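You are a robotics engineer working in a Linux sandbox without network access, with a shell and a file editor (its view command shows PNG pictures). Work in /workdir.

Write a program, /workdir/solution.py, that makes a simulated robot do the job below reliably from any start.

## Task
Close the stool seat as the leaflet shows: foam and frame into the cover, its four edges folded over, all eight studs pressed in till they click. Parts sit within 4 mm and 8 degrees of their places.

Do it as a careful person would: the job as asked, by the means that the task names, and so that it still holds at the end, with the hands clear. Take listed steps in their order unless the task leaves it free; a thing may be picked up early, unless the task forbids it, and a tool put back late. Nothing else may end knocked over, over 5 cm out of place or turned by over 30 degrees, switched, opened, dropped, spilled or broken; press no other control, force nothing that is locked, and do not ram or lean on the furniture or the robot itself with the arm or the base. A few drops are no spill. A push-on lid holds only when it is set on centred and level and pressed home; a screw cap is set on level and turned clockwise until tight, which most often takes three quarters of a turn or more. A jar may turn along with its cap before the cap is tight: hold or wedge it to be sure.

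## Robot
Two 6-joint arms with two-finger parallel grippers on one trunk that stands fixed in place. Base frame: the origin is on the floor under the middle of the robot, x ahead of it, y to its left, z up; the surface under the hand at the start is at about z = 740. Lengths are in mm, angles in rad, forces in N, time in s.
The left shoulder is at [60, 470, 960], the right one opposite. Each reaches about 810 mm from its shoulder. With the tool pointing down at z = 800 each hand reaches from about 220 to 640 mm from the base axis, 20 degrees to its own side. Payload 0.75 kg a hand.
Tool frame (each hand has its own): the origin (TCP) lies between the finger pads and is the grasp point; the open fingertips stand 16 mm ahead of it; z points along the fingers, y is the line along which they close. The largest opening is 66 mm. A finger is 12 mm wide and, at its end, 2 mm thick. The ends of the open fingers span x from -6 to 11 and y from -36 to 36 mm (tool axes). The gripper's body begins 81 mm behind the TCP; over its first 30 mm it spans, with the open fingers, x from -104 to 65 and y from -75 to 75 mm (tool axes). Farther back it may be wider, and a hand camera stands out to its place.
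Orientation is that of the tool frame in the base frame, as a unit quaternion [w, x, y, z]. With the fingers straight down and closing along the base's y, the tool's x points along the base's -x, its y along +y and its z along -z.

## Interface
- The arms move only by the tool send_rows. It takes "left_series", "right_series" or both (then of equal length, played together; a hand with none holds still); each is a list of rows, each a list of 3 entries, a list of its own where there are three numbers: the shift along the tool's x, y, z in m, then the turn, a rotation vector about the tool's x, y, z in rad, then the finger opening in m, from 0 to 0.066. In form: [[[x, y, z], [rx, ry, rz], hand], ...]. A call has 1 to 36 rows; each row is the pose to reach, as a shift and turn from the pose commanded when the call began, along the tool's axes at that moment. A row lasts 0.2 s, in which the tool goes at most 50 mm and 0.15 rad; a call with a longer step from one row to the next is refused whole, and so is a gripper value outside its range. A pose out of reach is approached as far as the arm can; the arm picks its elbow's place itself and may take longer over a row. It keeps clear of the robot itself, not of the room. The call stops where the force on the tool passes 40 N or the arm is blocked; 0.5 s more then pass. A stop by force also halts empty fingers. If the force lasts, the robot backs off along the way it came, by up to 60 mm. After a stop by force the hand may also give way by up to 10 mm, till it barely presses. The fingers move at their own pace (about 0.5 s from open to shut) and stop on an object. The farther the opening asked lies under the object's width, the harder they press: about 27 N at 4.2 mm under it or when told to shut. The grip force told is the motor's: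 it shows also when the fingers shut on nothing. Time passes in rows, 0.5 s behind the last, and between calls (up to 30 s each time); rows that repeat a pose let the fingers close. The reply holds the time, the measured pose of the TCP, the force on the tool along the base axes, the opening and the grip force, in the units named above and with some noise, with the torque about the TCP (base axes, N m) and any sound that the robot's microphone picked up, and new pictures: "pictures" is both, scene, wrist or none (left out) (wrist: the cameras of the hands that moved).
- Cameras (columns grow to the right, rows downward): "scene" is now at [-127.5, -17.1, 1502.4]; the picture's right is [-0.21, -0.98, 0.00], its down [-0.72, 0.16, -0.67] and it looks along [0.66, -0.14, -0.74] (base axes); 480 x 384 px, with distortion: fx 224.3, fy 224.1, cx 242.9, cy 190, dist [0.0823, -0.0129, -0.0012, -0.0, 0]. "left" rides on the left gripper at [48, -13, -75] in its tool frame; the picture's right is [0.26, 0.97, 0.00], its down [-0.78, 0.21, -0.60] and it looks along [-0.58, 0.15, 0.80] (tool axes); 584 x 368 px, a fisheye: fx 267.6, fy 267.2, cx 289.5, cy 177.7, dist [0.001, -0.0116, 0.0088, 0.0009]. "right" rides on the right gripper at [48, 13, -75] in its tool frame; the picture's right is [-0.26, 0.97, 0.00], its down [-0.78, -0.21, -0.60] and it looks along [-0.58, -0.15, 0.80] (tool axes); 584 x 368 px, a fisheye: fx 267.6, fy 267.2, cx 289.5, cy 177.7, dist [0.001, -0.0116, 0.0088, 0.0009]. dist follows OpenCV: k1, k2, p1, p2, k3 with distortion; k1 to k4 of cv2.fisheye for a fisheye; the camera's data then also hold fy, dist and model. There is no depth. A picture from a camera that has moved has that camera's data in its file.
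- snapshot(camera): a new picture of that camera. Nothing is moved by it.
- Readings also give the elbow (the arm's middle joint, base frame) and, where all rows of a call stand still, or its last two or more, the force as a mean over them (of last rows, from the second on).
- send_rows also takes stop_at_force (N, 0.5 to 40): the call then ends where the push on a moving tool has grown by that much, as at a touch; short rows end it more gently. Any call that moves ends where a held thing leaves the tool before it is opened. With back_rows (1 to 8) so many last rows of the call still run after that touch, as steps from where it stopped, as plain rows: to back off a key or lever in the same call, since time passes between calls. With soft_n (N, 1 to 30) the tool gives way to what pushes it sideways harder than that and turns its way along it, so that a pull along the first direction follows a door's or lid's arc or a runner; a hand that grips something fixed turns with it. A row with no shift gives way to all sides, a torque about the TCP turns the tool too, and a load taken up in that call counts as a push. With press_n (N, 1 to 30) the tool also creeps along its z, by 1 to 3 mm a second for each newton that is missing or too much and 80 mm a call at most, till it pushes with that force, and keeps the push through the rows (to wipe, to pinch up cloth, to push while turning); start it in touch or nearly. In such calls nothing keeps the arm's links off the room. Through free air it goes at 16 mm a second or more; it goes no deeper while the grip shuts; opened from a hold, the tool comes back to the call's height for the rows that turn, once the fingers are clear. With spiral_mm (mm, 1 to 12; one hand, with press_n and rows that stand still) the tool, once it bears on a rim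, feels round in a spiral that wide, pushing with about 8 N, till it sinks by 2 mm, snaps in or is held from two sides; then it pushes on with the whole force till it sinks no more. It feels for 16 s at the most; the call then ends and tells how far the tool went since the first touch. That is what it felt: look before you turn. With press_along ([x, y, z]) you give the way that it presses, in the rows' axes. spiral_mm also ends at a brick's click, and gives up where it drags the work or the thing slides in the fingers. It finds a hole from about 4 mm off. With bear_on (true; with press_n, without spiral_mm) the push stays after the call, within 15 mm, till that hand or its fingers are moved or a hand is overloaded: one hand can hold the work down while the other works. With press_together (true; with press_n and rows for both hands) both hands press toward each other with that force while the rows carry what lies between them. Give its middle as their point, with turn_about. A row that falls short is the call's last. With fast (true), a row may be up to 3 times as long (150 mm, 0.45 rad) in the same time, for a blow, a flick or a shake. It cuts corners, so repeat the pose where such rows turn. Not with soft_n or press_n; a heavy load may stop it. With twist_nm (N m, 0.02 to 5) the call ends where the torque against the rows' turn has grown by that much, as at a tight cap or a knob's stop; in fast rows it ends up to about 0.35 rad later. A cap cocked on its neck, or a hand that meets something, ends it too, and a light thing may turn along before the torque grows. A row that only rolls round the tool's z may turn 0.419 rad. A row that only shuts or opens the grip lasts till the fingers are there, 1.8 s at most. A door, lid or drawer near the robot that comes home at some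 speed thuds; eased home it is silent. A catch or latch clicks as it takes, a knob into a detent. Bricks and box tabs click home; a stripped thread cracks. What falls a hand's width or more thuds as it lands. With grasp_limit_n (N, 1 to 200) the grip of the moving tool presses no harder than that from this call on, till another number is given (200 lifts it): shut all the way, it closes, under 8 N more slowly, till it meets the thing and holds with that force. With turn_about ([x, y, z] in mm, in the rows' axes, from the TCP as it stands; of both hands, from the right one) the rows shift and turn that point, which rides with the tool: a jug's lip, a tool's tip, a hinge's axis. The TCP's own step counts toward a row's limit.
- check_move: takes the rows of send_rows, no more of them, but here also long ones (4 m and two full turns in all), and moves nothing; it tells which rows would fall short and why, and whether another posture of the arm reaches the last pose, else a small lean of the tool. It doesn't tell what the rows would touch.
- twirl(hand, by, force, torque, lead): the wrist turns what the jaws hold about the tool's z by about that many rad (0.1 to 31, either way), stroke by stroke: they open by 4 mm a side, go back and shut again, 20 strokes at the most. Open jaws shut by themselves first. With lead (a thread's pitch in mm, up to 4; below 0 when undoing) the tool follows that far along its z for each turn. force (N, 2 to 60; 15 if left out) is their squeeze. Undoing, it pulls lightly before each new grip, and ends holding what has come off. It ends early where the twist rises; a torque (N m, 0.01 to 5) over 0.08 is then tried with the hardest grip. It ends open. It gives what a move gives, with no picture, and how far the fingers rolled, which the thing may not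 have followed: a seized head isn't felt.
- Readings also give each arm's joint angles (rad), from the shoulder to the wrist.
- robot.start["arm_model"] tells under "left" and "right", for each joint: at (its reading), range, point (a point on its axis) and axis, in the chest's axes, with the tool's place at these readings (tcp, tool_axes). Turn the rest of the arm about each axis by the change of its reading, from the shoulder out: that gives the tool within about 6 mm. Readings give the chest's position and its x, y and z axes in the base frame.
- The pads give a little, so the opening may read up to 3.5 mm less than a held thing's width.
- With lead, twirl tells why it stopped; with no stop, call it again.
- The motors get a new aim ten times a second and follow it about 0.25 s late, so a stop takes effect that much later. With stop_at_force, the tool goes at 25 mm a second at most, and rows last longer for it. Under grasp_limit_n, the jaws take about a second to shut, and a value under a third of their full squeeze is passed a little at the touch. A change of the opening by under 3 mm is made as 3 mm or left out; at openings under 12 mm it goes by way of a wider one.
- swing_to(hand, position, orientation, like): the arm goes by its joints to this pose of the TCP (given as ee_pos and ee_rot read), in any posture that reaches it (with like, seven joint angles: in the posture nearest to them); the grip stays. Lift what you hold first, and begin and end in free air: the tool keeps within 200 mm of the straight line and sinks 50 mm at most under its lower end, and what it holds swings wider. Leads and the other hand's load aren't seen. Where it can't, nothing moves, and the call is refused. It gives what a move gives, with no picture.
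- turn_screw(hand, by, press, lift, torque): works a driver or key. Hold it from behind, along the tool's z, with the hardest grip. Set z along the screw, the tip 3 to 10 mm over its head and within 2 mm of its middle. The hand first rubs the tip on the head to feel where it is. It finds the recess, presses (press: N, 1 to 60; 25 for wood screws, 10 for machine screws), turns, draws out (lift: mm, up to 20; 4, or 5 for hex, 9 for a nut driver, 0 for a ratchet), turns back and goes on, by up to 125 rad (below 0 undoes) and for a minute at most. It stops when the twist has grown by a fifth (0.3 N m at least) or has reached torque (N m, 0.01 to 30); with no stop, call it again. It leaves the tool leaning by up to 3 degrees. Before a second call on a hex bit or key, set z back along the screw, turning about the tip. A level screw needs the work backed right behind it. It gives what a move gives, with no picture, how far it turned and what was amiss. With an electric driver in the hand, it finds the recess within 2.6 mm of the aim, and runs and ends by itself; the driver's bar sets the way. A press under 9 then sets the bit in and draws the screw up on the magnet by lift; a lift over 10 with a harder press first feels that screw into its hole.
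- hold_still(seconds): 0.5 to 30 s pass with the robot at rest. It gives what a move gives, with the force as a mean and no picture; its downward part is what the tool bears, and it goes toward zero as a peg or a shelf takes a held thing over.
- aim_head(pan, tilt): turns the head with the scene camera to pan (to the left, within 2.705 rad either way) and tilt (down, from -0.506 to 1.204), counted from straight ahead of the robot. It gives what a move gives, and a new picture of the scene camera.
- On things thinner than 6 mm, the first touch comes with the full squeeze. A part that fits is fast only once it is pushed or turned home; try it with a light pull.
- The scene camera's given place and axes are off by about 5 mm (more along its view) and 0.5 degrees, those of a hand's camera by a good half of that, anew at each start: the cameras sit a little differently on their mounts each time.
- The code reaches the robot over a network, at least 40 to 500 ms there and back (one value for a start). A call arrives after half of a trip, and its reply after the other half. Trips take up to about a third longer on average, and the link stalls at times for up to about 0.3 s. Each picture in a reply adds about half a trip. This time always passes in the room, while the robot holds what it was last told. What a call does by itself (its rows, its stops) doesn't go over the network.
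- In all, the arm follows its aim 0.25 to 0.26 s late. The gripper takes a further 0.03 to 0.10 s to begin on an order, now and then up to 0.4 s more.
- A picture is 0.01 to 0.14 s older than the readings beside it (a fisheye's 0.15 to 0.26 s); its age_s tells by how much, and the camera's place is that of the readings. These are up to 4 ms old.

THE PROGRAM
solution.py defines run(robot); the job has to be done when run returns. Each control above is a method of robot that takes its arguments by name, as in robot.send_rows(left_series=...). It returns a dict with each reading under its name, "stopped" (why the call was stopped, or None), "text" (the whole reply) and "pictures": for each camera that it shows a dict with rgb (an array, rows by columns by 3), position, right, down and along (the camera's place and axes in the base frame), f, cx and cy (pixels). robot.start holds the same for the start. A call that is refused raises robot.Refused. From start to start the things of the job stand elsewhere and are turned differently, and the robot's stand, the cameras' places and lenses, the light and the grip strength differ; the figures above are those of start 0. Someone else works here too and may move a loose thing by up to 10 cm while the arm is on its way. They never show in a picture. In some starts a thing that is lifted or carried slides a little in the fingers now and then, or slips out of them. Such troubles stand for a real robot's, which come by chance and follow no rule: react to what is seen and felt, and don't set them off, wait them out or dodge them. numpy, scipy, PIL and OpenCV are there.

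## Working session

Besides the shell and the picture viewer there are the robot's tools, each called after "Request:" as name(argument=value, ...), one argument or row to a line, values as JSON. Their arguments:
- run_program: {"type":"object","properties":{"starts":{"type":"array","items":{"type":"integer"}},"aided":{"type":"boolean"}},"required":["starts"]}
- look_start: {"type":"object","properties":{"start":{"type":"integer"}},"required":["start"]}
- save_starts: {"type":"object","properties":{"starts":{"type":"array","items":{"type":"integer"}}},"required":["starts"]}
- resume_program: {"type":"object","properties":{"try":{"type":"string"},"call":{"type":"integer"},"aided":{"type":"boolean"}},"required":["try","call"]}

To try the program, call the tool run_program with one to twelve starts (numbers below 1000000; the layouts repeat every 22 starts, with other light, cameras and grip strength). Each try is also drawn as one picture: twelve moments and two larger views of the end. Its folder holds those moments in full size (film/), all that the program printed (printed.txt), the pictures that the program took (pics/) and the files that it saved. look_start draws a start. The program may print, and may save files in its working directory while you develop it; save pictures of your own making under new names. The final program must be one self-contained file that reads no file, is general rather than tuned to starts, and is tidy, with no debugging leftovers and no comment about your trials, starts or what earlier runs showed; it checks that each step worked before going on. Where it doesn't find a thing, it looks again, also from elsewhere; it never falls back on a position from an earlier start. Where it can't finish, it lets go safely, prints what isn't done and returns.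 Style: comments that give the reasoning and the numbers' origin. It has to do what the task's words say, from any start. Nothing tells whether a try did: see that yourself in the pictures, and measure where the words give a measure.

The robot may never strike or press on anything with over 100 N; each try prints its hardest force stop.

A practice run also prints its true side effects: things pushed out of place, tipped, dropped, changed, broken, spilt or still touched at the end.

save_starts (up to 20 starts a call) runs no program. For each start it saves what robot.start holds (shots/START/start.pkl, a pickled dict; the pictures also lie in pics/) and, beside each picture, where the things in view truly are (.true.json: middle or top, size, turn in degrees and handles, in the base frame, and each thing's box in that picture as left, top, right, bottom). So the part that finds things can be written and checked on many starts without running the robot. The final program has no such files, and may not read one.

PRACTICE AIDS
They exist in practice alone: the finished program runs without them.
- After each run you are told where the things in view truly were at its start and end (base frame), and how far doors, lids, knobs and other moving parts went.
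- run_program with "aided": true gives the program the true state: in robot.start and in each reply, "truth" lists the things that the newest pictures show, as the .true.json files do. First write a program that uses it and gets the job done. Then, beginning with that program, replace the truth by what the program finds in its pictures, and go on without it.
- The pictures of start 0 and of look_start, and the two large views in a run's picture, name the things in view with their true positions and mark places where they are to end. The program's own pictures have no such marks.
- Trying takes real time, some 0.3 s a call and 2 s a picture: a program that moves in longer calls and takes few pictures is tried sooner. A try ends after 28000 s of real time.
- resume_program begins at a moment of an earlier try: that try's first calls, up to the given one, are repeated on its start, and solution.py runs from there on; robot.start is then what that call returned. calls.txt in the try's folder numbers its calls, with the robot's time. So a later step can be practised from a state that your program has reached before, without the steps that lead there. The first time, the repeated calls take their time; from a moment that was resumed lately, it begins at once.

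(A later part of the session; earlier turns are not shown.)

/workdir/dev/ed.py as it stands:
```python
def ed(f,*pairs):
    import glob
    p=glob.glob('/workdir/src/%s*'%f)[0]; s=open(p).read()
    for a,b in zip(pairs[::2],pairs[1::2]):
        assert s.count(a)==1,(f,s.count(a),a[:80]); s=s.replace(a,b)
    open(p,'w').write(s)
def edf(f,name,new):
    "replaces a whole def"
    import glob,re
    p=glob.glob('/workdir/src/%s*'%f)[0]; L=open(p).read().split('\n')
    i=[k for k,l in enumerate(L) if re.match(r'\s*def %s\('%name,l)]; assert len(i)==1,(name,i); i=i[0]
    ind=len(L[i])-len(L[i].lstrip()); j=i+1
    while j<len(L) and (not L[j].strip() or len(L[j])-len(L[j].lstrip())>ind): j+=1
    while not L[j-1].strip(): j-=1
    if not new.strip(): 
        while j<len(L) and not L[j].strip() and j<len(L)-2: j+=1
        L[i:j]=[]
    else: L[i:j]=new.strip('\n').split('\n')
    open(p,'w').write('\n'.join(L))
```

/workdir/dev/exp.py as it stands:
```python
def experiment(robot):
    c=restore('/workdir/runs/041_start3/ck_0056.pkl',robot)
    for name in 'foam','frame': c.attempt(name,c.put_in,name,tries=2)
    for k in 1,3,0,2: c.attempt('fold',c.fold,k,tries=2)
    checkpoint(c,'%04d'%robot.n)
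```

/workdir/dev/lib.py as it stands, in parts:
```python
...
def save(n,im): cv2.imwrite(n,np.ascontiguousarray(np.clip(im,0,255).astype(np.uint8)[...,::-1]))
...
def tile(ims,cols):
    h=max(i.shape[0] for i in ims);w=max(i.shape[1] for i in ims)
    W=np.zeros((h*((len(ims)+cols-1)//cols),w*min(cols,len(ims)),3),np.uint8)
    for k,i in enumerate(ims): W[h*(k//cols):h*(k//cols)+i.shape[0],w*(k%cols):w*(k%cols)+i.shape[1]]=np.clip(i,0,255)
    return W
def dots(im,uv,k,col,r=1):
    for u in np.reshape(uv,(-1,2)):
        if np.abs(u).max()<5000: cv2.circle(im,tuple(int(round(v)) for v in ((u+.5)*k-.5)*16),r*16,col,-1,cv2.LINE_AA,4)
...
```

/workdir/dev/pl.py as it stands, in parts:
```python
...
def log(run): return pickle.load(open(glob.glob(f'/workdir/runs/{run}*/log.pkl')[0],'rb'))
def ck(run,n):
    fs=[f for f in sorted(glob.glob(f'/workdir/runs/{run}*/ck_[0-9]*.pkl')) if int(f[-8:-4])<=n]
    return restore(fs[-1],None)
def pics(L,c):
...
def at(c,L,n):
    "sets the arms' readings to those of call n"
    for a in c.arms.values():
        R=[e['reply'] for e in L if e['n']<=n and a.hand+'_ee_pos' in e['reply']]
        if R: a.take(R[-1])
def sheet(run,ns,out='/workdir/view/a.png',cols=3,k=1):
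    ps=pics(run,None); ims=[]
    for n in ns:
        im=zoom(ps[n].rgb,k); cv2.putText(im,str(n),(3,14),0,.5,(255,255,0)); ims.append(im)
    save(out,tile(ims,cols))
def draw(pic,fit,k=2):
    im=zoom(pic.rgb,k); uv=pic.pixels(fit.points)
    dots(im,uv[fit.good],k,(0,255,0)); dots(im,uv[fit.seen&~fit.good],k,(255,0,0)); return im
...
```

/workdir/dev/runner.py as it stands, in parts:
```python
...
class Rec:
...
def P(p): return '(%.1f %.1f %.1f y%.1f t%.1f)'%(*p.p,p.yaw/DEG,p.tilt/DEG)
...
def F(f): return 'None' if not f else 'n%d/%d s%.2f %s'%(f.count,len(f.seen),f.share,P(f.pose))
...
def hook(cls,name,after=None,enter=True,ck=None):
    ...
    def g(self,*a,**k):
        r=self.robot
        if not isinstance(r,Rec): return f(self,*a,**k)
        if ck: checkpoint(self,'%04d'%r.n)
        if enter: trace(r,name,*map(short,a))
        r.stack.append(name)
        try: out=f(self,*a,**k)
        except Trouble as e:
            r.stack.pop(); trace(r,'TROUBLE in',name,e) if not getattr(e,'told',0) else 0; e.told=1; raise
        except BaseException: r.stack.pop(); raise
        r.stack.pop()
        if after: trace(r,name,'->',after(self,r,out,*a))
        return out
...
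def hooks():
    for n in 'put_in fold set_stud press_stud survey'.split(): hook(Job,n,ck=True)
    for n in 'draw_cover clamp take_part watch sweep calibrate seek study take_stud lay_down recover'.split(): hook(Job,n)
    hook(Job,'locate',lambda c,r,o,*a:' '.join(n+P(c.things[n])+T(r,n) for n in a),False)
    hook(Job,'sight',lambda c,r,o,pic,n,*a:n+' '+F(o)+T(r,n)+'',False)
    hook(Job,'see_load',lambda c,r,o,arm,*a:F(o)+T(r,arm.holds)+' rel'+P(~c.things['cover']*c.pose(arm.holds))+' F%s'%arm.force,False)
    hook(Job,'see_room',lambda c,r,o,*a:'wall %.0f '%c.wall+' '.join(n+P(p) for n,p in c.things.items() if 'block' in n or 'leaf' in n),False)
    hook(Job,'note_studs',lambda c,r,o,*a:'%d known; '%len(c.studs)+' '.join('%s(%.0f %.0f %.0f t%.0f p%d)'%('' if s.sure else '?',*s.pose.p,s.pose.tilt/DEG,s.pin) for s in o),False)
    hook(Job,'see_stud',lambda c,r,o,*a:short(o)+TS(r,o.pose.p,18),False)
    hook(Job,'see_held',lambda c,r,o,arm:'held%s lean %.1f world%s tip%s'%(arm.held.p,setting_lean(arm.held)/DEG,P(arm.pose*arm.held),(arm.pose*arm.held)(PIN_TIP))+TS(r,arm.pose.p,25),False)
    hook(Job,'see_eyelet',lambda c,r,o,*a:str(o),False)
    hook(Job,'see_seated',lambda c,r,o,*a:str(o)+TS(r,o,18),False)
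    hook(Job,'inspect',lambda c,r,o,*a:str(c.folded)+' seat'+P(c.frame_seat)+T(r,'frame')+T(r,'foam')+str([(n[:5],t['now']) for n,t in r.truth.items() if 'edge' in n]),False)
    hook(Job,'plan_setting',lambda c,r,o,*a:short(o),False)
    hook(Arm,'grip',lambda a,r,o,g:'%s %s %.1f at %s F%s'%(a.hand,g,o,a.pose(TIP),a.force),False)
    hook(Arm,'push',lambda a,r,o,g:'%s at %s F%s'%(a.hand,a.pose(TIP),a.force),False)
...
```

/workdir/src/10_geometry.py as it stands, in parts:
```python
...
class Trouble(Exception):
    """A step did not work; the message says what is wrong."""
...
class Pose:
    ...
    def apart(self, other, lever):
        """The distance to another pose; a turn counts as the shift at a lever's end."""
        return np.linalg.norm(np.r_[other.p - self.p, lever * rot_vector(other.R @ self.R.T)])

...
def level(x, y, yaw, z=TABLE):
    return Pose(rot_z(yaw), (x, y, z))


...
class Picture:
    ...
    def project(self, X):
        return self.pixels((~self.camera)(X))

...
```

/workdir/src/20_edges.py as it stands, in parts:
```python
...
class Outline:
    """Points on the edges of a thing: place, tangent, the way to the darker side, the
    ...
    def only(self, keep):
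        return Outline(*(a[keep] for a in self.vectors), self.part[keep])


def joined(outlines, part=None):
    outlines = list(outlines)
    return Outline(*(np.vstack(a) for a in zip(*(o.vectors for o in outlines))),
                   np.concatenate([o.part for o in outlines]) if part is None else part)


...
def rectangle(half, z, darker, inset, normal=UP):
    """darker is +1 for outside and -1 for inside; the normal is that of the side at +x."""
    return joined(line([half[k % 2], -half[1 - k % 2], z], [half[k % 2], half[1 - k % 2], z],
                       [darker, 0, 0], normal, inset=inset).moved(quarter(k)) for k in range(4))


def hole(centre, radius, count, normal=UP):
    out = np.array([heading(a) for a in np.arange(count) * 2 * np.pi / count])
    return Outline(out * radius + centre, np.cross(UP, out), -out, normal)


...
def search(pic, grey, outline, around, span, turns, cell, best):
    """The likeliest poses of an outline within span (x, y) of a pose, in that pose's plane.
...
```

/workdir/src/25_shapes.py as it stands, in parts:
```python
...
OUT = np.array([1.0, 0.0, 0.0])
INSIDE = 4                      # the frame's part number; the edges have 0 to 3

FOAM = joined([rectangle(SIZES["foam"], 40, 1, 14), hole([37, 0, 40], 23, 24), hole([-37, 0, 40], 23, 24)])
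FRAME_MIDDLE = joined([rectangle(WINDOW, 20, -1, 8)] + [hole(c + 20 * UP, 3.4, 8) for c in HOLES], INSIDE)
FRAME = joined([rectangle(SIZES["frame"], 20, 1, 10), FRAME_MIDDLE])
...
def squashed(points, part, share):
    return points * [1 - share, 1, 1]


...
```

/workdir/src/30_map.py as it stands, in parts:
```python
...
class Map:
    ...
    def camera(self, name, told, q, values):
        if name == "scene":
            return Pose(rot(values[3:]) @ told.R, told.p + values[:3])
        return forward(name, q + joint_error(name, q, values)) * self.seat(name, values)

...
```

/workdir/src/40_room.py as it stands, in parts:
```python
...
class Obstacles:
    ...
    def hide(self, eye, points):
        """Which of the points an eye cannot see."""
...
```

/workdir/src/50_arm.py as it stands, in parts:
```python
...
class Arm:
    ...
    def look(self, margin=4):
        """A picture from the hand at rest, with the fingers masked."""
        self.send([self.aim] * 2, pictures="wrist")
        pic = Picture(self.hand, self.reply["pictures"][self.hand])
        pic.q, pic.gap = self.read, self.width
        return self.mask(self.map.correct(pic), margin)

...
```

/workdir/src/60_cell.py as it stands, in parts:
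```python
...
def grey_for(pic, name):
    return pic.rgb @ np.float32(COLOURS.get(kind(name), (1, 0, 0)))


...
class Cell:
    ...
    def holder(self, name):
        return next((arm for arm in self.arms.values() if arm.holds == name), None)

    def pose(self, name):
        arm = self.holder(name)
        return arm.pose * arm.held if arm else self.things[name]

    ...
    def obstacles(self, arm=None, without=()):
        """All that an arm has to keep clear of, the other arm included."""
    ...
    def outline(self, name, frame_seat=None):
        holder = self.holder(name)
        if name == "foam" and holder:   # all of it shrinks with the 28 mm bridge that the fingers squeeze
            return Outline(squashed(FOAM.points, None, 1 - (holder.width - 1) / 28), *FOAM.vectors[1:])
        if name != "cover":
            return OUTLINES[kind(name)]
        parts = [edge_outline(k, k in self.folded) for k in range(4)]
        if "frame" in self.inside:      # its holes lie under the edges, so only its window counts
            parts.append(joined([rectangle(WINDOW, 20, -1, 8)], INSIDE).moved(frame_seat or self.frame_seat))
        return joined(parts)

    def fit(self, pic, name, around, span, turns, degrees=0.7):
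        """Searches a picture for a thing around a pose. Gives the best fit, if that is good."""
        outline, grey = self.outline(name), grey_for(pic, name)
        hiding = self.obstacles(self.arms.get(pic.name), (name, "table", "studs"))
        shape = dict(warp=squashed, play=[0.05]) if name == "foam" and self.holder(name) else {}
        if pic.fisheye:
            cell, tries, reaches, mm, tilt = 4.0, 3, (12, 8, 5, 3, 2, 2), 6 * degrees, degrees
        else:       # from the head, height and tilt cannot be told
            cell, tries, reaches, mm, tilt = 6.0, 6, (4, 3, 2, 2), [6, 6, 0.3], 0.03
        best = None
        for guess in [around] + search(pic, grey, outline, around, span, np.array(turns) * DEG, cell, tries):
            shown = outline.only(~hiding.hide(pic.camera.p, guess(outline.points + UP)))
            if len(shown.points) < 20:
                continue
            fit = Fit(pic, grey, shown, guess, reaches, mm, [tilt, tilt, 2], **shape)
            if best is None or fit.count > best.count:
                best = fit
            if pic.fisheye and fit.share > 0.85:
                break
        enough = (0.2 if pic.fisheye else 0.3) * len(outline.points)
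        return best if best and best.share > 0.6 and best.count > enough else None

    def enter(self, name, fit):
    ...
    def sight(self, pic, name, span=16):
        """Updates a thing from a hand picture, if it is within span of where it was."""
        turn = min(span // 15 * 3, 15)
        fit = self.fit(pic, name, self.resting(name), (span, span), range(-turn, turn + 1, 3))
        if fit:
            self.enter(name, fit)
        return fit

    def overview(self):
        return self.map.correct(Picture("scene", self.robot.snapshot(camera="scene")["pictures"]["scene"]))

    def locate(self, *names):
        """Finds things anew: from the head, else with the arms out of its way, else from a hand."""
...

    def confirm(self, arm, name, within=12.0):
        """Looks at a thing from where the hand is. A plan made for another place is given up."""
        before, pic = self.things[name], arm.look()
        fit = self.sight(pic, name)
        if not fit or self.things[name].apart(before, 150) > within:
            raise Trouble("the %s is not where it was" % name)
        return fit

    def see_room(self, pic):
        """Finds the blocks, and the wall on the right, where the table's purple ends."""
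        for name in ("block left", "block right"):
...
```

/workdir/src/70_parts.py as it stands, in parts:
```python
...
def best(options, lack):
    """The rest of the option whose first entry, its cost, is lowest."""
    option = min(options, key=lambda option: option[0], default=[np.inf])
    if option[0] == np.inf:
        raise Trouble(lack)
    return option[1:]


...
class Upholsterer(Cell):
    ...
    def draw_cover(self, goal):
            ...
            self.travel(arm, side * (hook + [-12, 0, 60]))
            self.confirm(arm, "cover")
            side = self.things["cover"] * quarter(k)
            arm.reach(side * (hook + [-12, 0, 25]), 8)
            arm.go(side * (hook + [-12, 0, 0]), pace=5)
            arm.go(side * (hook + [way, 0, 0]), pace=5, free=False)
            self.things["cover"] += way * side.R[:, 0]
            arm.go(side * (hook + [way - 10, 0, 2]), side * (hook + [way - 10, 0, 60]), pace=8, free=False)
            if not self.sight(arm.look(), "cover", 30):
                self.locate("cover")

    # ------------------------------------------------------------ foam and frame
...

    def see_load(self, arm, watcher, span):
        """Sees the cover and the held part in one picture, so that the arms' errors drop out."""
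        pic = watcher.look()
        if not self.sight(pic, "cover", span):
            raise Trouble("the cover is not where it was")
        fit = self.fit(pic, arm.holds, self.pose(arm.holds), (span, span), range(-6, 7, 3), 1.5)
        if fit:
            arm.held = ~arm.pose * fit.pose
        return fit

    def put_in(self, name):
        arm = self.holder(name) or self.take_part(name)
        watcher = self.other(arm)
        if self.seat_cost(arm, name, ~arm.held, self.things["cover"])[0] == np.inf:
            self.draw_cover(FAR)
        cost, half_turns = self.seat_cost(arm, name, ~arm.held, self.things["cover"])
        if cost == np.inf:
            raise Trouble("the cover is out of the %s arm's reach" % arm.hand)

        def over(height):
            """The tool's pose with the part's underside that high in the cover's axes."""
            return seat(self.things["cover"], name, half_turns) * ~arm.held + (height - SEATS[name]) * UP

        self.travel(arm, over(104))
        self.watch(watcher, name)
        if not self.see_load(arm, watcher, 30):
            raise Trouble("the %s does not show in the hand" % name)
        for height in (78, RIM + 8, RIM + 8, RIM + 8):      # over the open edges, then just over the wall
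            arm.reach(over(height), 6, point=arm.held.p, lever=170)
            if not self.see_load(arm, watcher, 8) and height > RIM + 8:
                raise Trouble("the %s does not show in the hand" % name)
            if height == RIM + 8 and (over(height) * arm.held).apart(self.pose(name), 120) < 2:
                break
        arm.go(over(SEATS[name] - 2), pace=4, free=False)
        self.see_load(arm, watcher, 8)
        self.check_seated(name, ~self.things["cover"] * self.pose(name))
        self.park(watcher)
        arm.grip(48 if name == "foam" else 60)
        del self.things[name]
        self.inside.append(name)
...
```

```bash
cd /workdir; cut -c1-200 runs/042_start3/trace.txt; python3 - <<'E'
import sys; sys.path.insert(0,'dev')
from pl import *
ps=pics('042',None); ns=[n for n,p in ps.items() if p.name!='scene']; print(ns); sheet('042',ns[:9])
E
```

```text
  56 checkpoint 0056
  56 put_in foam
  56   take_part foam
  57     locate -> foam(364.9 261.4 739.9 y175.7 t0.0)T(360 262 760 y-4 t0) cover(395.7 -57.8 740.1 y79.2 t0.0)T(394 -57 764 y-101 t0)
  57     draw_cover [403.   0. 740.]
  58       grip -> right 66 66.0 at [ 655.31 -283.37  849.58] F[-0.8 -0.2  2.9]
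  60       sight -> cover NoneT(394 -57 764 y-101 t0)
  60     TROUBLE in draw_cover the cover is not where it was
  60 recover
  65   locate -> cover(395.6 -57.8 740.1 y79.2 t0.0)T(394 -57 764 y-101 t0) foam(364.9 261.4 739.9 y175.7 t0.0)T(360 262 760 y-4 t0) frame(346.6 -415.0 739.9 y177.7 t0.0)T(344 -415 750 y-2 t0)
  65 checkpoint 0065
  65 put_in foam
  65   take_part foam
  66     locate -> foam(364.9 261.4 739.9 y175.7 t0.0)T(360 262 760 y-4 t0) cover(395.7 -57.8 740.1 y79.2 t0.0)T(394 -57 764 y-101 t0)
  66     draw_cover [403.   0. 740.]
  66       grip -> right 66 66.0 at [ 327.71 -439.62  993.73] F[9.1 0.9 1.3]
  68       sight -> cover NoneT(394 -57 764 y-101 t0)
  68     TROUBLE in draw_cover the cover is not where it was
[60, 68]
```

View /workdir/view/a.png

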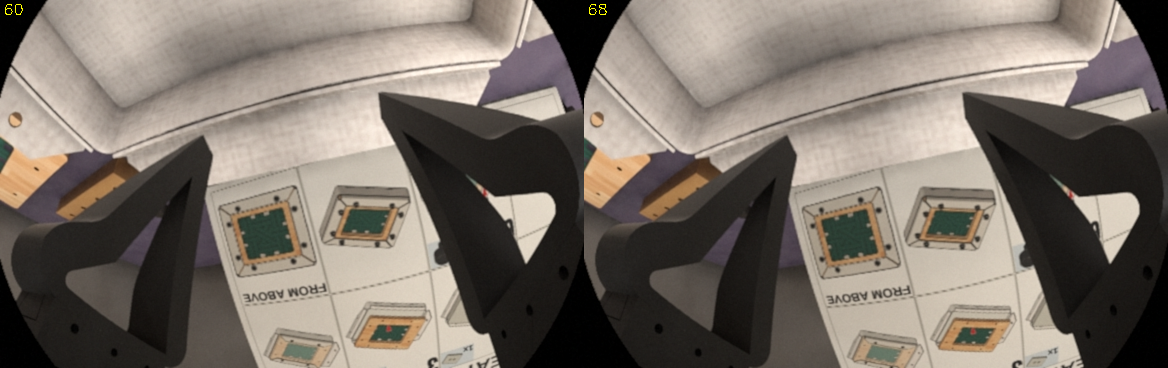

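```bash
cd /workdir; python3 - <<'E'
import sys; sys.path.insert(0,'dev')
from ed import *
edf('60','confirm','''
    def confirm(self, arm, name, within=12.0):
        """Looks at a thing from where the hand is, else from the head.

        A plan that was made for another place is given up."""
        before = self.things[name]
        fit = self.sight(arm.look(), name) or self.sight(self.overview(), name)
        if not fit or self.things[name].apart(before, 150) > within:
            raise Trouble("the %s is not where it was" % name)
''')
ed('60','''"""Updates a thing from a hand picture, if it is within span of where it was."""''','''"""Updates a thing from a picture, if it is within span of where it was."""''')
ed('70','''            if not self.sight(arm.look(), "cover", 30):
                self.locate("cover")
''','''            self.locate("cover")
''')
E
```

```text
(no output)
```

Request:
resume_program(
  try="041_start3",
  call=56,
  aided=true,
)

```text
start 3: the program ran to its end; ended at 256 s after 58 calls; force stops 0; side effects: wseat foam is still touched; picture: runs/043_start3/film.png
truly, at the start (base frame, mm): sewn seat cover middle [394.0, -57.0, 764.0], turned -101.0 degrees; cored foam cushion middle [360.0, 262.0, 760.0], turned -4.0 degrees; webbed stool frame middle [344.0, -415.0, 750.0], turned -2.0 degrees; seat stud middle [689.0, 220.0, 754.0], turned -39.0 degrees; seat stud middle [613.0, 215.0, 754.0], turned -160.0 degrees; seat stud middle [614.0, 292.0, 754.0], turned -133.0 degrees; seat stud middle [554.0, 158.0, 754.0], turned -42.0 degrees; seat stud middle [692.0, -342.0, 754.0], turned 0.0 degrees; seat stud middle [621.0, -356.0, 754.0], turned -108.0 degrees; seat stud middle [606.0, -290.0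, 754.0], turned -31.0 degrees; right cover edge middle [365.0, -215.0, 790.0], turned to 132.0 degrees (shut 0.0, open 140.0); notched rail middle [418.0, 785.0, 764.0], turned -90.0 degrees; front cover edge middle [251.0, -30.0, 790.0], turned to 132.0 degrees (shut 0.0, open 140.0); back cover edge middle [537.0, -84.0, 790.0], turned to 132.0 degrees (shut 0.0, open 140.0); long cleat middle [353.0, 872.0, 746.0], turned -90.0 degrees; stud block middle [546.0, -360.0, 752.0], turned -90.0 degrees
truly, at the end (base frame, mm): sewn seat cover middle [403.0, -18.0, 764.0], turned -102.0 degrees; cored foam cushion middle [313.0, 441.0, 997.0], turned -90.0 degrees; webbed stool frame middle [344.0, -415.0, 750.0], turned -2.0 degrees; seat stud middle [689.0, 220.0, 754.0], turned -39.0 degrees; seat stud middle [613.0, 215.0, 754.0], turned -160.0 degrees; seat stud middle [614.0, 292.0, 754.0], turned -133.0 degrees; seat stud middle [692.0, -342.0, 754.0], turned 0.0 degrees; seat stud middle [621.0, -356.0, 754.0], turned -108.0 degrees; seat stud middle [606.0, -290.0, 754.0], turned -31.0 degrees; front cover edge middle [261.0, 12.0, 790.0], turned to 132.1 degrees (shut 0.0, open 140.0); right cover edge middle [370.0, -175.0, 790.0], turned to 132.1 degrees (shut 0.0, open 140.0); left cover edge middle [436.0, 138.0, 790.0], turned to 132.1 degrees (shut 0.0, open 140.0); back cover edge middle [545.0, -49.0, 790.0], turned to 132.1 degrees (shut 0.0, open 140.0); stud block middle [546.0, 300.0, 752.0], turned -90.0 degrees; leaflet middle [729.0, -29.0, 873.0], turned -94.0 degrees; notched rail middle [418.0, 785.0, 764.0], turned -90.0 degrees
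truly, parts that move: right cover edge turns from 0 (shut) to 140 (open) degrees: 132 at the start, 132 to 132.1 on the way, 132.1 at the end; front cover edge turns from 0 (shut) to 140 (open) degrees: 132 at the start, 132 to 132.1 on the way, 132.1 at the end; back cover edge turns from 0 (shut) to 140 (open) degrees: 132 at the start, 132 to 132.1 on the way, 132.1 at the end; left cover edge turns from 0 (shut) to 140 (open) degrees: 132 at the start, 132 to 132.1 on the way, 132.1 at the end
foam: the foam does not show in the hand
foam: the cover is out of the left arm's reach
GAVE UP foam
calls 114 pics 15 real 133 s cpu 6
```

```bash
cd /workdir; cut -c1-200 runs/043_start3/trace.txt | grep -v -e 'checkpoint' -e 'grip -> [a-z]* 66'
```

```text
  56 put_in foam
  56   take_part foam
  57     locate -> foam(364.9 261.4 739.9 y175.7 t0.0)T(360 262 760 y-4 t0) cover(395.6 -57.9 740.1 y79.2 t0.0)T(394 -57 764 y-101 t0)
  57     draw_cover [403.   0. 740.]
  60       sight -> cover NoneT(394 -57 764 y-101 t0)
  61       sight -> cover n209/231 s0.90 (395.7 -57.8 740.0 y79.3 t0.0)T(394 -57 764 y-101 t0)
  69       locate -> cover(401.4 -58.6 740.0 y79.0 t0.0)T(400 -58 764 y-101 t0)
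  71     grip -> left 48 47.9 at [323.66 439.25 995.14] F[ 3.2 -0.6 -0.5]
  73     sight -> foam n107/218 s1.00 (364.8 261.8 740.3 y175.6 t0.6)T(360 262 760 y-4 t0)
  76     sight -> foam n77/218 s1.00 (364.7 261.8 740.3 y175.7 t0.5)T(360 262 760 y-4 t0)
  79     grip -> left 0 26.2 at [365.47 270.43 761.2 ] F[-0.8 -1.   5.9]
  82   watch right foam
  84     sight -> cover n84/168 s0.98 (401.1 -59.8 738.3 y79.1 t0.3)T(400 -58 764 y-101 t0)
  84   see_load -> n98/162 s0.69 (397.7 -78.2 859.7 y78.2 t2.2)T(398 -56 855 y-101 t1) rel(-19.0 0.5 121.4 y-0.9 t2.2) F[ 1.7 -3.5  2.6]
  87     sight -> cover n108/208 s0.99 (401.1 -60.4 738.6 y79.1 t0.4)T(400 -58 764 y-101 t0)
  87   see_load -> NoneT(402 -40 821 y-100 t3) rel(0.2 0.4 78.8 y-0.1 t0.2) F[-1.7  5.8 -6. ]
  87 TROUBLE in put_in the foam does not show in the hand
  87 recover
  93   locate -> cover(401.3 -58.5 740.1 y79.0 t0.0)T(400 -58 764 y-101 t0) frame(346.5 -415.0 739.9 y177.7 t0.0)T(344 -415 750 y-2 t0)
  93 put_in foam
  93   draw_cover [403.   0. 740.]
  95     sight -> cover NoneT(400 -58 764 y-101 t0)
  96     sight -> cover n184/203 s0.91 (401.5 -58.5 740.1 y79.0 t0.0)T(400 -58 764 y-101 t0)
 106     locate -> cover(409.2 -20.1 740.2 y78.3 t0.0)T(408 -19 764 y-102 t0)
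 108     sight -> cover NoneT(408 -19 764 y-102 t0)
 109     sight -> cover n189/209 s0.90 (409.2 -20.2 740.2 y78.2 t0.0)T(408 -19 764 y-102 t0)
 114     locate -> cover(404.4 -19.4 740.2 y77.7 t0.0)T(403 -18 764 y-102 t0)
 114 TROUBLE in put_in the cover is out of the left arm's reach
```

```bash
cd /workdir/dev; cat > t1.py <<'E'
from pl import *
L=log('043'); c=ck('043',93); ps=pics(L,c); ims=[]; n=84
at(c,L,79); a=c.arms['left']; a.held=~a.pose*level(364.7,261.8,175.7*DEG)
at(c,L,n); pic=ps[n]; name='foam'; grey=pic.rgb[...,0]; hiding=c.obstacles(c.arms[pic.name],(name,'table','studs')); outline=c.outline(name); g=c.pose(name); print(P(g),a.width)
for guess in [g]+search(pic,grey,outline,g,(30,30),np.arange(-6,7,3)*DEG,4.,3):
    shown=outline.only(~hiding.hide(pic.camera.p,guess(outline.points+UP)))
    f=Fit(pic,grey,shown,guess,(12,8,5,3,2,2),9,[1.5,1.5,2],warp=squashed,play=[.05]); print(P(guess),F(f),f.x[6:],f.surprise)
    if guess is g: ims.append(draw(pic,f,3)[:700,500:1400])
f=Fit(pic,grey,shown,g,(6,4,3,2,2),3,[1,1,1],warp=squashed,play=[.05]); print(F(f),f.x[6:],f.surprise); ims.append(draw(pic,f,3)[:700,500:1400])
save('../view/a.png',tile(ims,2))
E
python3 t1.py
```

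```text
(399.1 -55.7 834.8 y78.9 t1.4) 14.8
(399.1 -55.7 834.8 y78.9 t1.4) n74/163 s0.52 (393.3 -67.6 849.1 y80.2 t3.1) [-0.04  0.05] 9.929558924295321
(414.8 -58.8 834.6 y78.9 t1.4) n101/164 s0.65 (397.7 -78.2 860.8 y78.5 t1.4) [0.14 0.1 ] 24.43347632884973
(395.2 -54.9 834.8 y78.9 t1.4) n73/168 s0.54 (393.2 -66.8 849.3 y80.2 t3.3) [-0.11  0.05] 9.361727853150509
(377.9 -59.7 834.8 y84.9 t1.4) n67/161 s0.53 (392.9 -65.8 848.2 y79.9 t2.8) [-0.07  0.05] 14.653437797842077
n61/161 s0.48 (399.2 -57.4 833.5 y78.9 t1.4) [0.21 0.03] 1.3176370603765788
```

View /workdir/view/a.png

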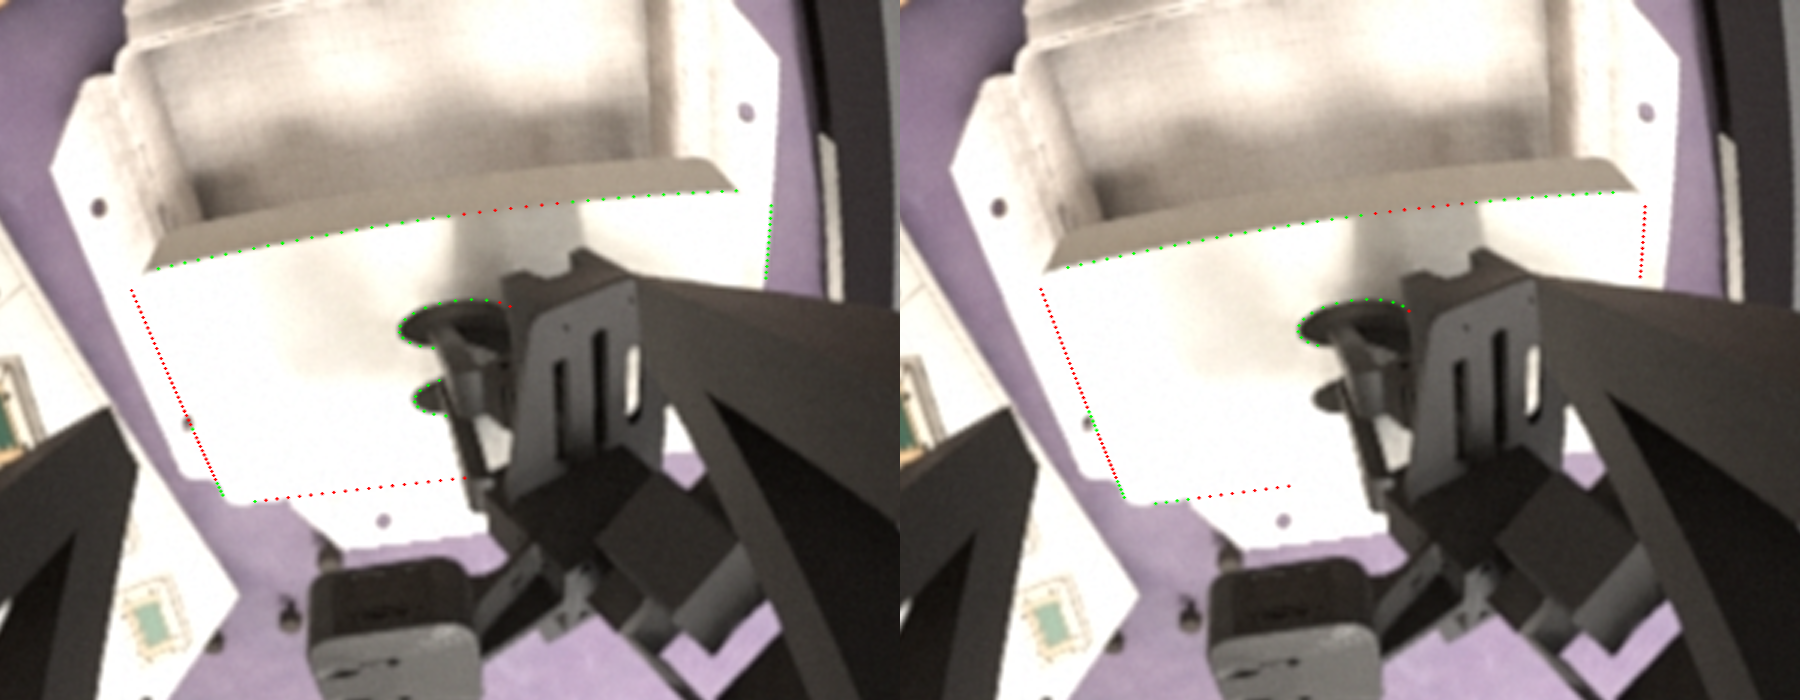

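```bash
cd /workdir; python3 - <<'E'
import sys; sys.path.insert(0,'dev')
from ed import *
edf('70','see_load','''
    def see_load(self, arm, watcher, span):
        """Sees the cover and the held part in one picture, so that the arms' errors drop out."""
        pic, name = watcher.look(), arm.holds
        if not self.sight(pic, "cover", span):
            raise Trouble("the cover is not where it was")
        # White on white, the foam's outline is lost; from the hand that holds it, it shows well.
        fit = self.fit(arm.look() if name == "foam" else pic, name, self.pose(name), (span, span), range(-6, 7, 3), 1.5)
        if not fit:
            raise Trouble("the %s does not show in the hand" % name)
        if name == "foam":      # its dark holes and its near side still tell the difference
            outline = self.outline(name)
            near = ((pic.camera.p - fit.pose(outline.points)) * (outline.darker @ fit.pose.R.T)).sum(1) > 0
            shown = ~self.obstacles(watcher, (name,)).hide(pic.camera.p, fit.pose(outline.points + UP))
            fit = Fit(pic, grey_for(pic, name), outline.only(shown & (near | (outline.part == INSIDE))), fit.pose,
                      (5, 3, 2, 2), [2, 2, 1], [0.1, 0.1, 0.5], warp=squashed, play=[0.05])
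        arm.held = ~arm.pose * fit.pose
        return fit
''')
ed('70','''        if not self.see_load(arm, watcher, 30):
            raise Trouble("the %s does not show in the hand" % name)
''','''        self.see_load(arm, watcher, 30)
''','''            if not self.see_load(arm, watcher, 8) and height > RIM + 8:
                raise Trouble("the %s does not show in the hand" % name)
''','''            self.see_load(arm, watcher, 8)
''')
ed('25','''FOAM = joined([rectangle(SIZES["foam"], 40, 1, 14), hole([37, 0, 40], 23, 24), hole([-37, 0, 40], 23, 24)])
''','''FOAM = joined([rectangle(SIZES["foam"], 40, 1, 14), joined([hole([x, 0, 40], 23, 32) for x in (37, -37)], INSIDE)])
''',"# the frame's part number; the edges have 0 to 3","# the part number of what is not outline; the edges have 0 to 3")
ed('60','''Outline(squashed(FOAM.points, None, 1 - (holder.width - 1) / 28), *FOAM.vectors[1:])''','''Outline(squashed(FOAM.points, None, 1 - (holder.width - 1) / 28), *FOAM.vectors[1:], FOAM.part)''')
E
sed -i "s/^    hook(Job,'see_load'/    hook(Job,'fit',lambda c,r,o,pic,n,*a:n+' held '+pic.name+' '+F(o)+str(o.x[6:] if o else '') if c.holder(n) else None,False)\n    hook(Job,'see_load'/; s/if after: trace(r,name,'->',after(self,r,out,\*a))/if after and after(self,r,out,*a): trace(r,name,'->',after(self,r,out,*a))/" dev/runner.py
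```

```text
(no output)
```

Request:
resume_program(
  try="041_start3",
  call=56,
  aided=true,
)

```text
start 3: the program ran to its end; ended at 220 s after 37 calls; force stops 0; side effects: wseat foam is still touched; picture: runs/044_start3/film.png
truly, at the start (base frame, mm): sewn seat cover middle [394.0, -57.0, 764.0], turned -101.0 degrees; cored foam cushion middle [360.0, 262.0, 760.0], turned -4.0 degrees; webbed stool frame middle [344.0, -415.0, 750.0], turned -2.0 degrees; seat stud middle [689.0, 220.0, 754.0], turned -39.0 degrees; seat stud middle [613.0, 215.0, 754.0], turned -160.0 degrees; seat stud middle [614.0, 292.0, 754.0], turned -133.0 degrees; seat stud middle [554.0, 158.0, 754.0], turned -42.0 degrees; seat stud middle [692.0, -342.0, 754.0], turned 0.0 degrees; seat stud middle [621.0, -356.0, 754.0], turned -108.0 degrees; seat stud middle [606.0, -290.0, 754.0], turned -31.0 degrees; right cover edge middle [365.0, -215.0, 790.0], turned to 132.0 degrees (shut 0.0, open 140.0); notched rail middle [418.0, 785.0, 764.0], turned -90.0 degrees; front cover edge middle [251.0, -30.0, 790.0], turned to 132.0 degrees (shut 0.0, open 140.0); back cover edge middle [537.0, -84.0, 790.0], turned to 132.0 degrees (shut 0.0, open 140.0); long cleat middle [353.0, 872.0, 746.0], turned -90.0 degrees; stud block middle [546.0, -360.0, 752.0], turned -90.0 degrees
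truly, at the end (base frame, mm): sewn seat cover middle [399.0, -58.0, 764.0], turned -101.0 degrees; cored foam cushion middle [398.0, -58.0, 861.0], turned -101.0 degrees; webbed stool frame middle [344.0, -415.0, 750.0], turned -2.0 degrees; seat stud middle [689.0, 220.0, 754.0], turned -39.0 degrees; seat stud middle [613.0, 215.0, 754.0], turned -160.0 degrees; seat stud middle [614.0, 292.0, 754.0], turned -133.0 degrees; seat stud middle [554.0, 158.0, 754.0], turned -42.0 degrees; seat stud middle [692.0, -342.0, 754.0], turned 0.0 degrees; seat stud middle [621.0, -356.0, 754.0], turned -108.0 degrees; seat stud middle [606.0, -290.0, 754.0], turned -31.0 degrees; back cover edge middle [542.0, -85.0, 790.0], turned to 132.0 degrees (shut 0.0, open 140.0); front cover edge middle [257.0, -30.0, 790.0], turned to 132.0 degrees (shut 0.0, open 140.0); right cover edge middle [369.0, -215.0, 790.0], turned to 132.0 degrees (shut 0.0, open 140.0); left cover edge middle [430.0, 100.0, 790.0], turned to 132.0 degrees (shut 0.0, open 140.0); leaflet middle [729.0, -29.0, 873.0], turned -94.0 degrees; stud block middle [546.0, -360.0, 752.0], turned -90.0 degrees
truly, parts that move: right cover edge turns from 0 (shut) to 140 (open) degrees: 132 at the start, 132 to 132 on the way, 132 at the end; front cover edge turns from 0 (shut) to 140 (open) degrees: 132 at the start, 132 to 132 on the way, 132 at the end; back cover edge turns from 0 (shut) to 140 (open) degrees: 132 at the start, 132 to 132 on the way, 132 at the end; left cover edge turns from 0 (shut) to 140 (open) degrees: 132 at the start, 132 to 132 on the way, 132 at the end
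foam: the foam does not show in the hand
foam: the foam does not show in the hand
GAVE UP foam
calls 93 pics 11 real 94 s cpu 5
```

```bash
cd /workdir; cut -c1-200 runs/044_start3/trace.txt | grep -v -e 'checkpoint' -e 'grip -> [a-z]* 66' | tail -n +10
```

```text
  75     sight -> foam n88/234 s0.99 (364.7 262.1 740.3 y175.6 t0.5)T(360 262 760 y-4 t0)
  78     grip -> left 0 26.2 at [364.54 270.65 760.68] F[-2.4 -0.6  6.3]
  81   watch right foam
  83     sight -> cover n75/139 s0.95 (400.1 -60.7 737.9 y79.1 t0.2)T(399 -58 764 y-101 t0)
  84     fit -> foam held left None
  84   TROUBLE in see_load the foam does not show in the hand
  84 recover
  89   locate -> cover(400.8 -58.4 740.2 y78.9 t0.0)T(399 -58 764 y-101 t0) frame(346.5 -415.0 739.9 y177.7 t0.0)T(344 -415 750 y-2 t0)
  89 put_in foam
  90   watch right foam
  92     sight -> cover n67/137 s0.99 (400.4 -60.4 738.5 y79.0 t0.1)T(399 -58 764 y-101 t0)
  93     fit -> foam held left None
  93   TROUBLE in see_load the foam does not show in the hand
```

```bash
cd /workdir/dev; cat > t1.py <<'E'
from pl import *
L=log('044'); c=ck('044',89); ps=pics(L,c); ims=[]
for n in (84,93):
  at(c,L,n); pic=ps[n]; name='foam'; grey=pic.rgb[...,0]; outline=c.outline(name); g=c.pose(name); print(P(g),P(pic.camera))
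  f=Fit(pic,grey,outline,g,(12,8,5,3,2,2),9,[1.5,1.5,2],warp=squashed,play=[.05]); print(F(f),f.seen.sum(),f.x[6:],f.surprise); im=draw(pic,f,1.5); dots(im,pic.project(g(outline.points)),1.5,(0,0,255)); ims.append(im)
save('../view/a.png',tile(ims,2))
E
python3 t1.py
```

```text
(397.7 -56.6 836.5 y78.9 t1.1) (322.2 -54.1 918.8 y91.7 t116.7)
n44/234 s0.88 (398.3 -55.8 836.4 y78.7 t1.1) 50 [-0.26  0.01] 0.776110856975486
(399.5 -58.5 841.2 y79.0 t0.5) (323.5 -55.4 923.0 y91.8 t116.3)
n43/234 s0.86 (400.1 -57.6 841.2 y78.7 t0.5) 50 [-0.22  0.01] 0.5996269792015211
```

View /workdir/view/a.png

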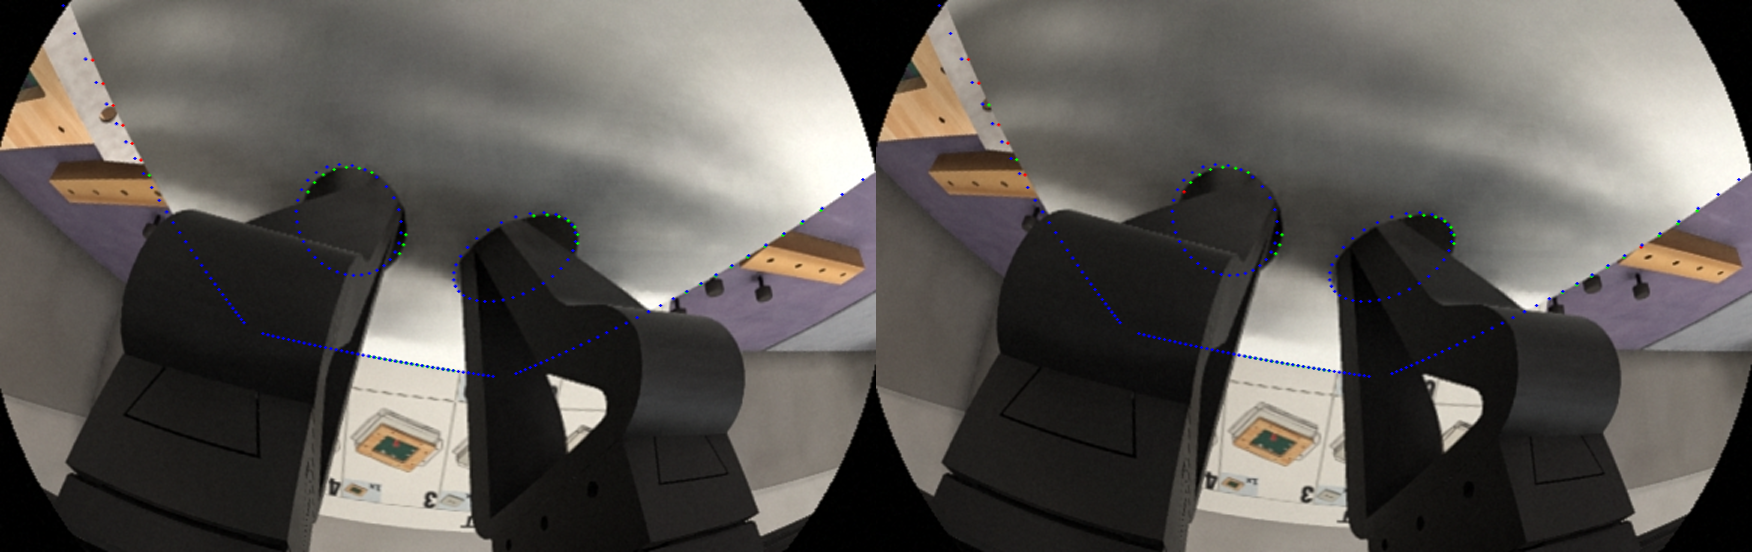

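```bash
cd /workdir; python3 - <<'E'
import sys; sys.path.insert(0,'dev')
from ed import *
ed('60','''        enough = (0.2 if pic.fisheye else 0.3) * len(outline.points)
        return best if best and best.share > 0.6 and best.count > enough else None
''','''        holder = self.holder(name)      # from so near, little of a part shows, but that is large
        enough = 0.08 if holder and holder.hand == pic.name else 0.2 if pic.fisheye else 0.3
        return best if best and best.share > 0.55 and best.count > enough * len(outline.points) else None
''')
E
```

```text
(no output)
```

Request:
resume_program(
  try="041_start3",
  call=56,
  aided=true,
)

```text
start 3: the program ran to its end; ended at 249 s after 64 calls; force stops 0; side effects: wseat foam is still touched; picture: runs/045_start3/film.png
truly, at the start (base frame, mm): sewn seat cover middle [394.0, -57.0, 764.0], turned -101.0 degrees; cored foam cushion middle [360.0, 262.0, 760.0], turned -4.0 degrees; webbed stool frame middle [344.0, -415.0, 750.0], turned -2.0 degrees; seat stud middle [689.0, 220.0, 754.0], turned -39.0 degrees; seat stud middle [613.0, 215.0, 754.0], turned -160.0 degrees; seat stud middle [614.0, 292.0, 754.0], turned -133.0 degrees; seat stud middle [554.0, 158.0, 754.0], turned -42.0 degrees; seat stud middle [692.0, -342.0, 754.0], turned 0.0 degrees; seat stud middle [621.0, -356.0, 754.0], turned -108.0 degrees; seat stud middle [606.0, -290.0, 754.0], turned -31.0 degrees; right cover edge middle [365.0, -215.0, 790.0], turned to 132.0 degrees (shut 0.0, open 140.0); notched rail middle [418.0, 785.0, 764.0], turned -90.0 degrees; front cover edge middle [251.0, -30.0, 790.0], turned to 132.0 degrees (shut 0.0, open 140.0); back cover edge middle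 [537.0, -84.0, 790.0], turned to 132.0 degrees (shut 0.0, open 140.0); long cleat middle [353.0, 872.0, 746.0], turned -90.0 degrees; stud block middle [546.0, -360.0, 752.0], turned -90.0 degrees
truly, at the end (base frame, mm): sewn seat cover middle [400.0, -58.0, 764.0], turned -101.0 degrees; cored foam cushion middle [403.0, -55.0, 854.0], turned -102.0 degrees; webbed stool frame middle [344.0, -415.0, 750.0], turned -2.0 degrees; seat stud middle [689.0, 220.0, 754.0], turned -39.0 degrees; seat stud middle [613.0, 215.0, 754.0], turned -160.0 degrees; seat stud middle [614.0, 292.0, 754.0], turned -133.0 degrees; seat stud middle [554.0, 158.0, 754.0], turned -42.0 degrees; seat stud middle [692.0, -342.0, 754.0], turned 0.0 degrees; seat stud middle [621.0, -356.0, 754.0], turned -108.0 degrees; seat stud middle [606.0, -290.0, 754.0], turned -31.0 degrees; back cover edge middle [543.0, -85.0, 790.0], turned to 132.0 degrees (shut 0.0, open 140.0); front cover edge middle [257.0, -30.0, 790.0], turned to 132.0 degrees (shut 0.0, open 140.0); left cover edge middle [430.0, 100.0, 790.0], turned to 132.0 degrees (shut 0.0, open 140.0); right cover edge middle [370.0, -215.0, 790.0], turned to 132.0 degrees (shut 0.0, open 140.0); leaflet middle [729.0, -29.0, 873.0], turned -94.0 degrees; stud block middle [546.0, -360.0, 752.0], turned -90.0 degrees
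truly, parts that move: right cover edge turns from 0 (shut) to 140 (open) degrees: 132 at the start, 132 to 132 on the way, 132 at the end; front cover edge turns from 0 (shut) to 140 (open) degrees: 132 at the start, 132 to 132 on the way, 132 at the end; back cover edge turns from 0 (shut) to 140 (open) degrees: 132 at the start, 132 to 132 on the way, 132 at the end; left cover edge turns from 0 (shut) to 140 (open) degrees: 132 at the start, 132 to 132 on the way, 132 at the end
foam: the foam does not show in the hand
foam: the foam does not show in the hand
GAVE UP foam
calls 120 pics 19 real 126 s cpu 5
```

```bash
cd /workdir; cut -c1-250 runs/045_start3/trace.txt | grep -v -e 'checkpoint' -e 'grip -> [a-z]* 66' | tail -n +12
```

```text
  79   watch right foam
  81     sight -> cover n75/138 s0.96 (400.1 -60.4 738.1 y79.1 t0.1)T(400 -58 764 y-101 t0)
  82     fit -> foam held left n42/234 s0.84 (398.3 -58.1 838.4 y78.7 t0.7)[-0.16  0.  ]
  82   see_load -> n54/60 s0.90 (397.0 -59.9 837.6 y79.1 t0.7)T(396 -58 858 y-101 t1) rel(-0.2 3.3 99.4 y0.0 t0.6) F[0.3 0.  2.1]
  89     sight -> cover n106/175 s0.94 (400.3 -61.1 738.5 y79.0 t0.4)T(400 -58 764 y-101 t0)
  90     fit -> foam held left n34/234 s0.68 (402.7 -58.5 818.2 y79.3 t0.2)[-0.15  0.  ]
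  90   see_load -> n47/64 s0.73 (400.9 -60.6 817.6 y79.3 t0.2)T(400 -58 838 y-100 t0) rel(0.0 -0.5 79.1 y0.3 t0.5) F[  8.8 -16.2  -3.5]
  97     sight -> cover n142/208 s0.97 (400.0 -60.8 738.0 y79.1 t0.3)T(400 -58 764 y-101 t0)
  98     fit -> foam held left n35/234 s0.70 (399.9 -57.5 796.9 y78.4 t0.7)[-0.29  0.01]
  98   see_load -> n47/61 s0.77 (397.9 -60.1 796.2 y79.2 t0.7)T(398 -57 816 y-101 t1) rel(0.0 2.3 58.2 y0.0 t0.4) F[  9.1 -16.8  -5.5]
 105     sight -> cover n137/206 s0.95 (400.1 -60.8 738.0 y79.1 t0.2)T(400 -58 764 y-101 t0)
 106     fit -> foam held left n30/234 s0.62 (395.1 -58.7 801.3 y77.0 t1.7)[-0.04  0.05]
 106   see_load -> n44/54 s0.81 (397.1 -63.4 800.8 y79.8 t1.6)T(400 -59 817 y-101 t0) rel(-3.4 2.6 62.7 y0.7 t1.5) F[  9.6 -16.4  -5.9]
 109     sight -> cover n138/208 s0.95 (400.2 -60.8 738.0 y79.1 t0.3)T(400 -58 764 y-101 t0)
 110     fit -> foam held left None
 110   TROUBLE in see_load the foam does not show in the hand
 110 recover
 116   locate -> cover(401.1 -58.5 740.2 y79.0 t0.0)T(400 -58 764 y-101 t0) frame(346.5 -415.0 739.9 y177.7 t0.0)T(344 -415 750 y-2 t0)
 116 put_in foam
 117   watch right foam
 119     sight -> cover n114/175 s0.95 (400.8 -60.1 738.5 y79.1 t0.2)T(400 -58 764 y-101 t0)
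 120     fit -> foam held left None
 120   TROUBLE in see_load the foam does not show in the hand
```

```bash
cd /workdir/dev; cat > t1.py <<'E'
from pl import *
L=log('045'); c=ck('045',116); a=c.arms['left']
at(c,L,76); held=~a.pose*level(364.7,262,175.6*DEG); prev=None
for e in L:
    if 81<=e['n']<=109 and 'left_series' in e['args']:
        at(c,L,e['n']); p=a.pose*held; aim=e['aims']['left']
        print(e['n'],len(e['args']['left_series']),p.p,'yaw %.2f'%(p.yaw/DEG),p.R[:2,2]/DEG,'dq',(a.read-prev)/DEG if prev is not None else ''); prev=a.read
print(a.q)
E
python3 t1.py
```

```text
82 2 [398.   -57.71 838.04] yaw 78.93 [ 0.49 -1.03] dq 
83 7 [400.02 -56.53 810.87] yaw 79.08 [ 0.22 -1.11] dq [-0.12  1.54  2.36 -1.09 -3.57  1.89]
84 1 [401.49 -57.03 818.  ] yaw 78.84 [-0.07 -1.01] dq [-0.05 -0.44 -0.44 -0.01  0.49 -0.57]
85 1 [399.43 -59.22 814.66] yaw 78.86 [ 0.28 -0.39] dq [ 0.06  0.06  0.46  0.42 -0.86  0.4 ]
86 1 [402.16 -57.79 816.5 ] yaw 78.87 [ 0.13 -0.82] dq [-0.19  0.23 -0.79 -0.12  0.75 -0.52]
87 1 [400.6  -59.13 817.14] yaw 78.83 [-0.07 -0.75] dq [ 0.25 -0.04  0.02 -0.23 -0.01  0.29]
88 1 [401.98 -58.54 817.55] yaw 79.19 [-0.19 -0.65] dq [-0.09 -0.02 -0.01 -0.17  0.    0.34]
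90 2 [402.08 -58.35 818.06] yaw 79.20 [-0.2  -0.63] dq [-0.02 -0.08  0.07 -0.   -0.    0.  ]
91 7 [401.61 -57.39 793.99] yaw 78.92 [-0.14 -0.4 ] dq [-0.09  1.06  2.64 -0.64 -3.68  1.49]
92 1 [401.88 -60.58 798.11] yaw 78.85 [-0.15  0.19] dq [ 0.02 -0.03 -0.72  0.35  0.15 -0.23]
93 2 [400.77 -57.98 796.69] yaw 78.99 [ 0.21 -0.4 ] dq [-0.02  0.02  0.1   0.17  0.55 -0.17]
94 1 [401.   -58.18 795.21] yaw 78.90 [ 0.3  -0.34] dq [-0.06  0.14 -0.    0.13 -0.21 -0.11]
95 1 [402.34 -59.85 795.84] yaw 79.07 [-0.3  -0.07] dq [ 0.13  0.15 -0.22 -0.65 -0.23  0.63]
96 1 [399.8  -57.03 795.48] yaw 79.04 [ 0.32 -0.46] dq [-0.04 -0.45  0.73  0.53  0.24 -0.34]
98 2 [399.9  -56.94 796.29] yaw 79.04 [ 0.3  -0.42] dq [-0.01 -0.12  0.09 -0.01 -0.02  0.  ]
99 1 [402.95 -55.39 793.57] yaw 79.03 [-0.19 -0.96] dq [-0.1   0.52 -0.37 -0.68  0.13  0.  ]
100 1 [401.35 -56.66 792.38] yaw 78.80 [ 0.11 -0.89] dq [ 0.07  0.18 -0.21  0.39 -0.01 -0.29]
101 1 [401.68 -59.58 796.15] yaw 79.23 [-0.04 -0.54] dq [ 0.13  0.29 -1.25  0.02  0.75  0.29]
102 1 [401.55 -57.31 793.39] yaw 78.96 [ 0.18 -1.05] dq [-0.1   0.06  0.32  0.1   0.   -0.46]
103 1 [402.98 -59.4  795.25] yaw 78.86 [-0.03 -0.5 ] dq [-0.06 -0.04 -0.19  0.01 -0.4   0.  ]
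104 1 [403.13 -59.25 796.35] yaw 78.94 [-0.15 -0.59] dq [ 0.04 -0.03 -0.13 -0.14  0.23  0.06]
106 2 [402.15 -58.44 796.53] yaw 78.97 [-0.05 -0.79] dq [ 0.06 -0.12  0.15  0.02  0.21  0.  ]
107 2 [404.5  -56.39 791.65] yaw 78.63 [-1.1 -0.7] dq [-0.   -0.45  2.18 -1.49 -2.1   1.03]
108 1 [405.59 -55.28 790.74] yaw 78.23 [-1.71 -0.75] dq [ 0.02 -0.36  1.09 -0.81 -0.93  0.29]
[ 1.11  0.96  0.9  -0.48  1.01  1.11]
```

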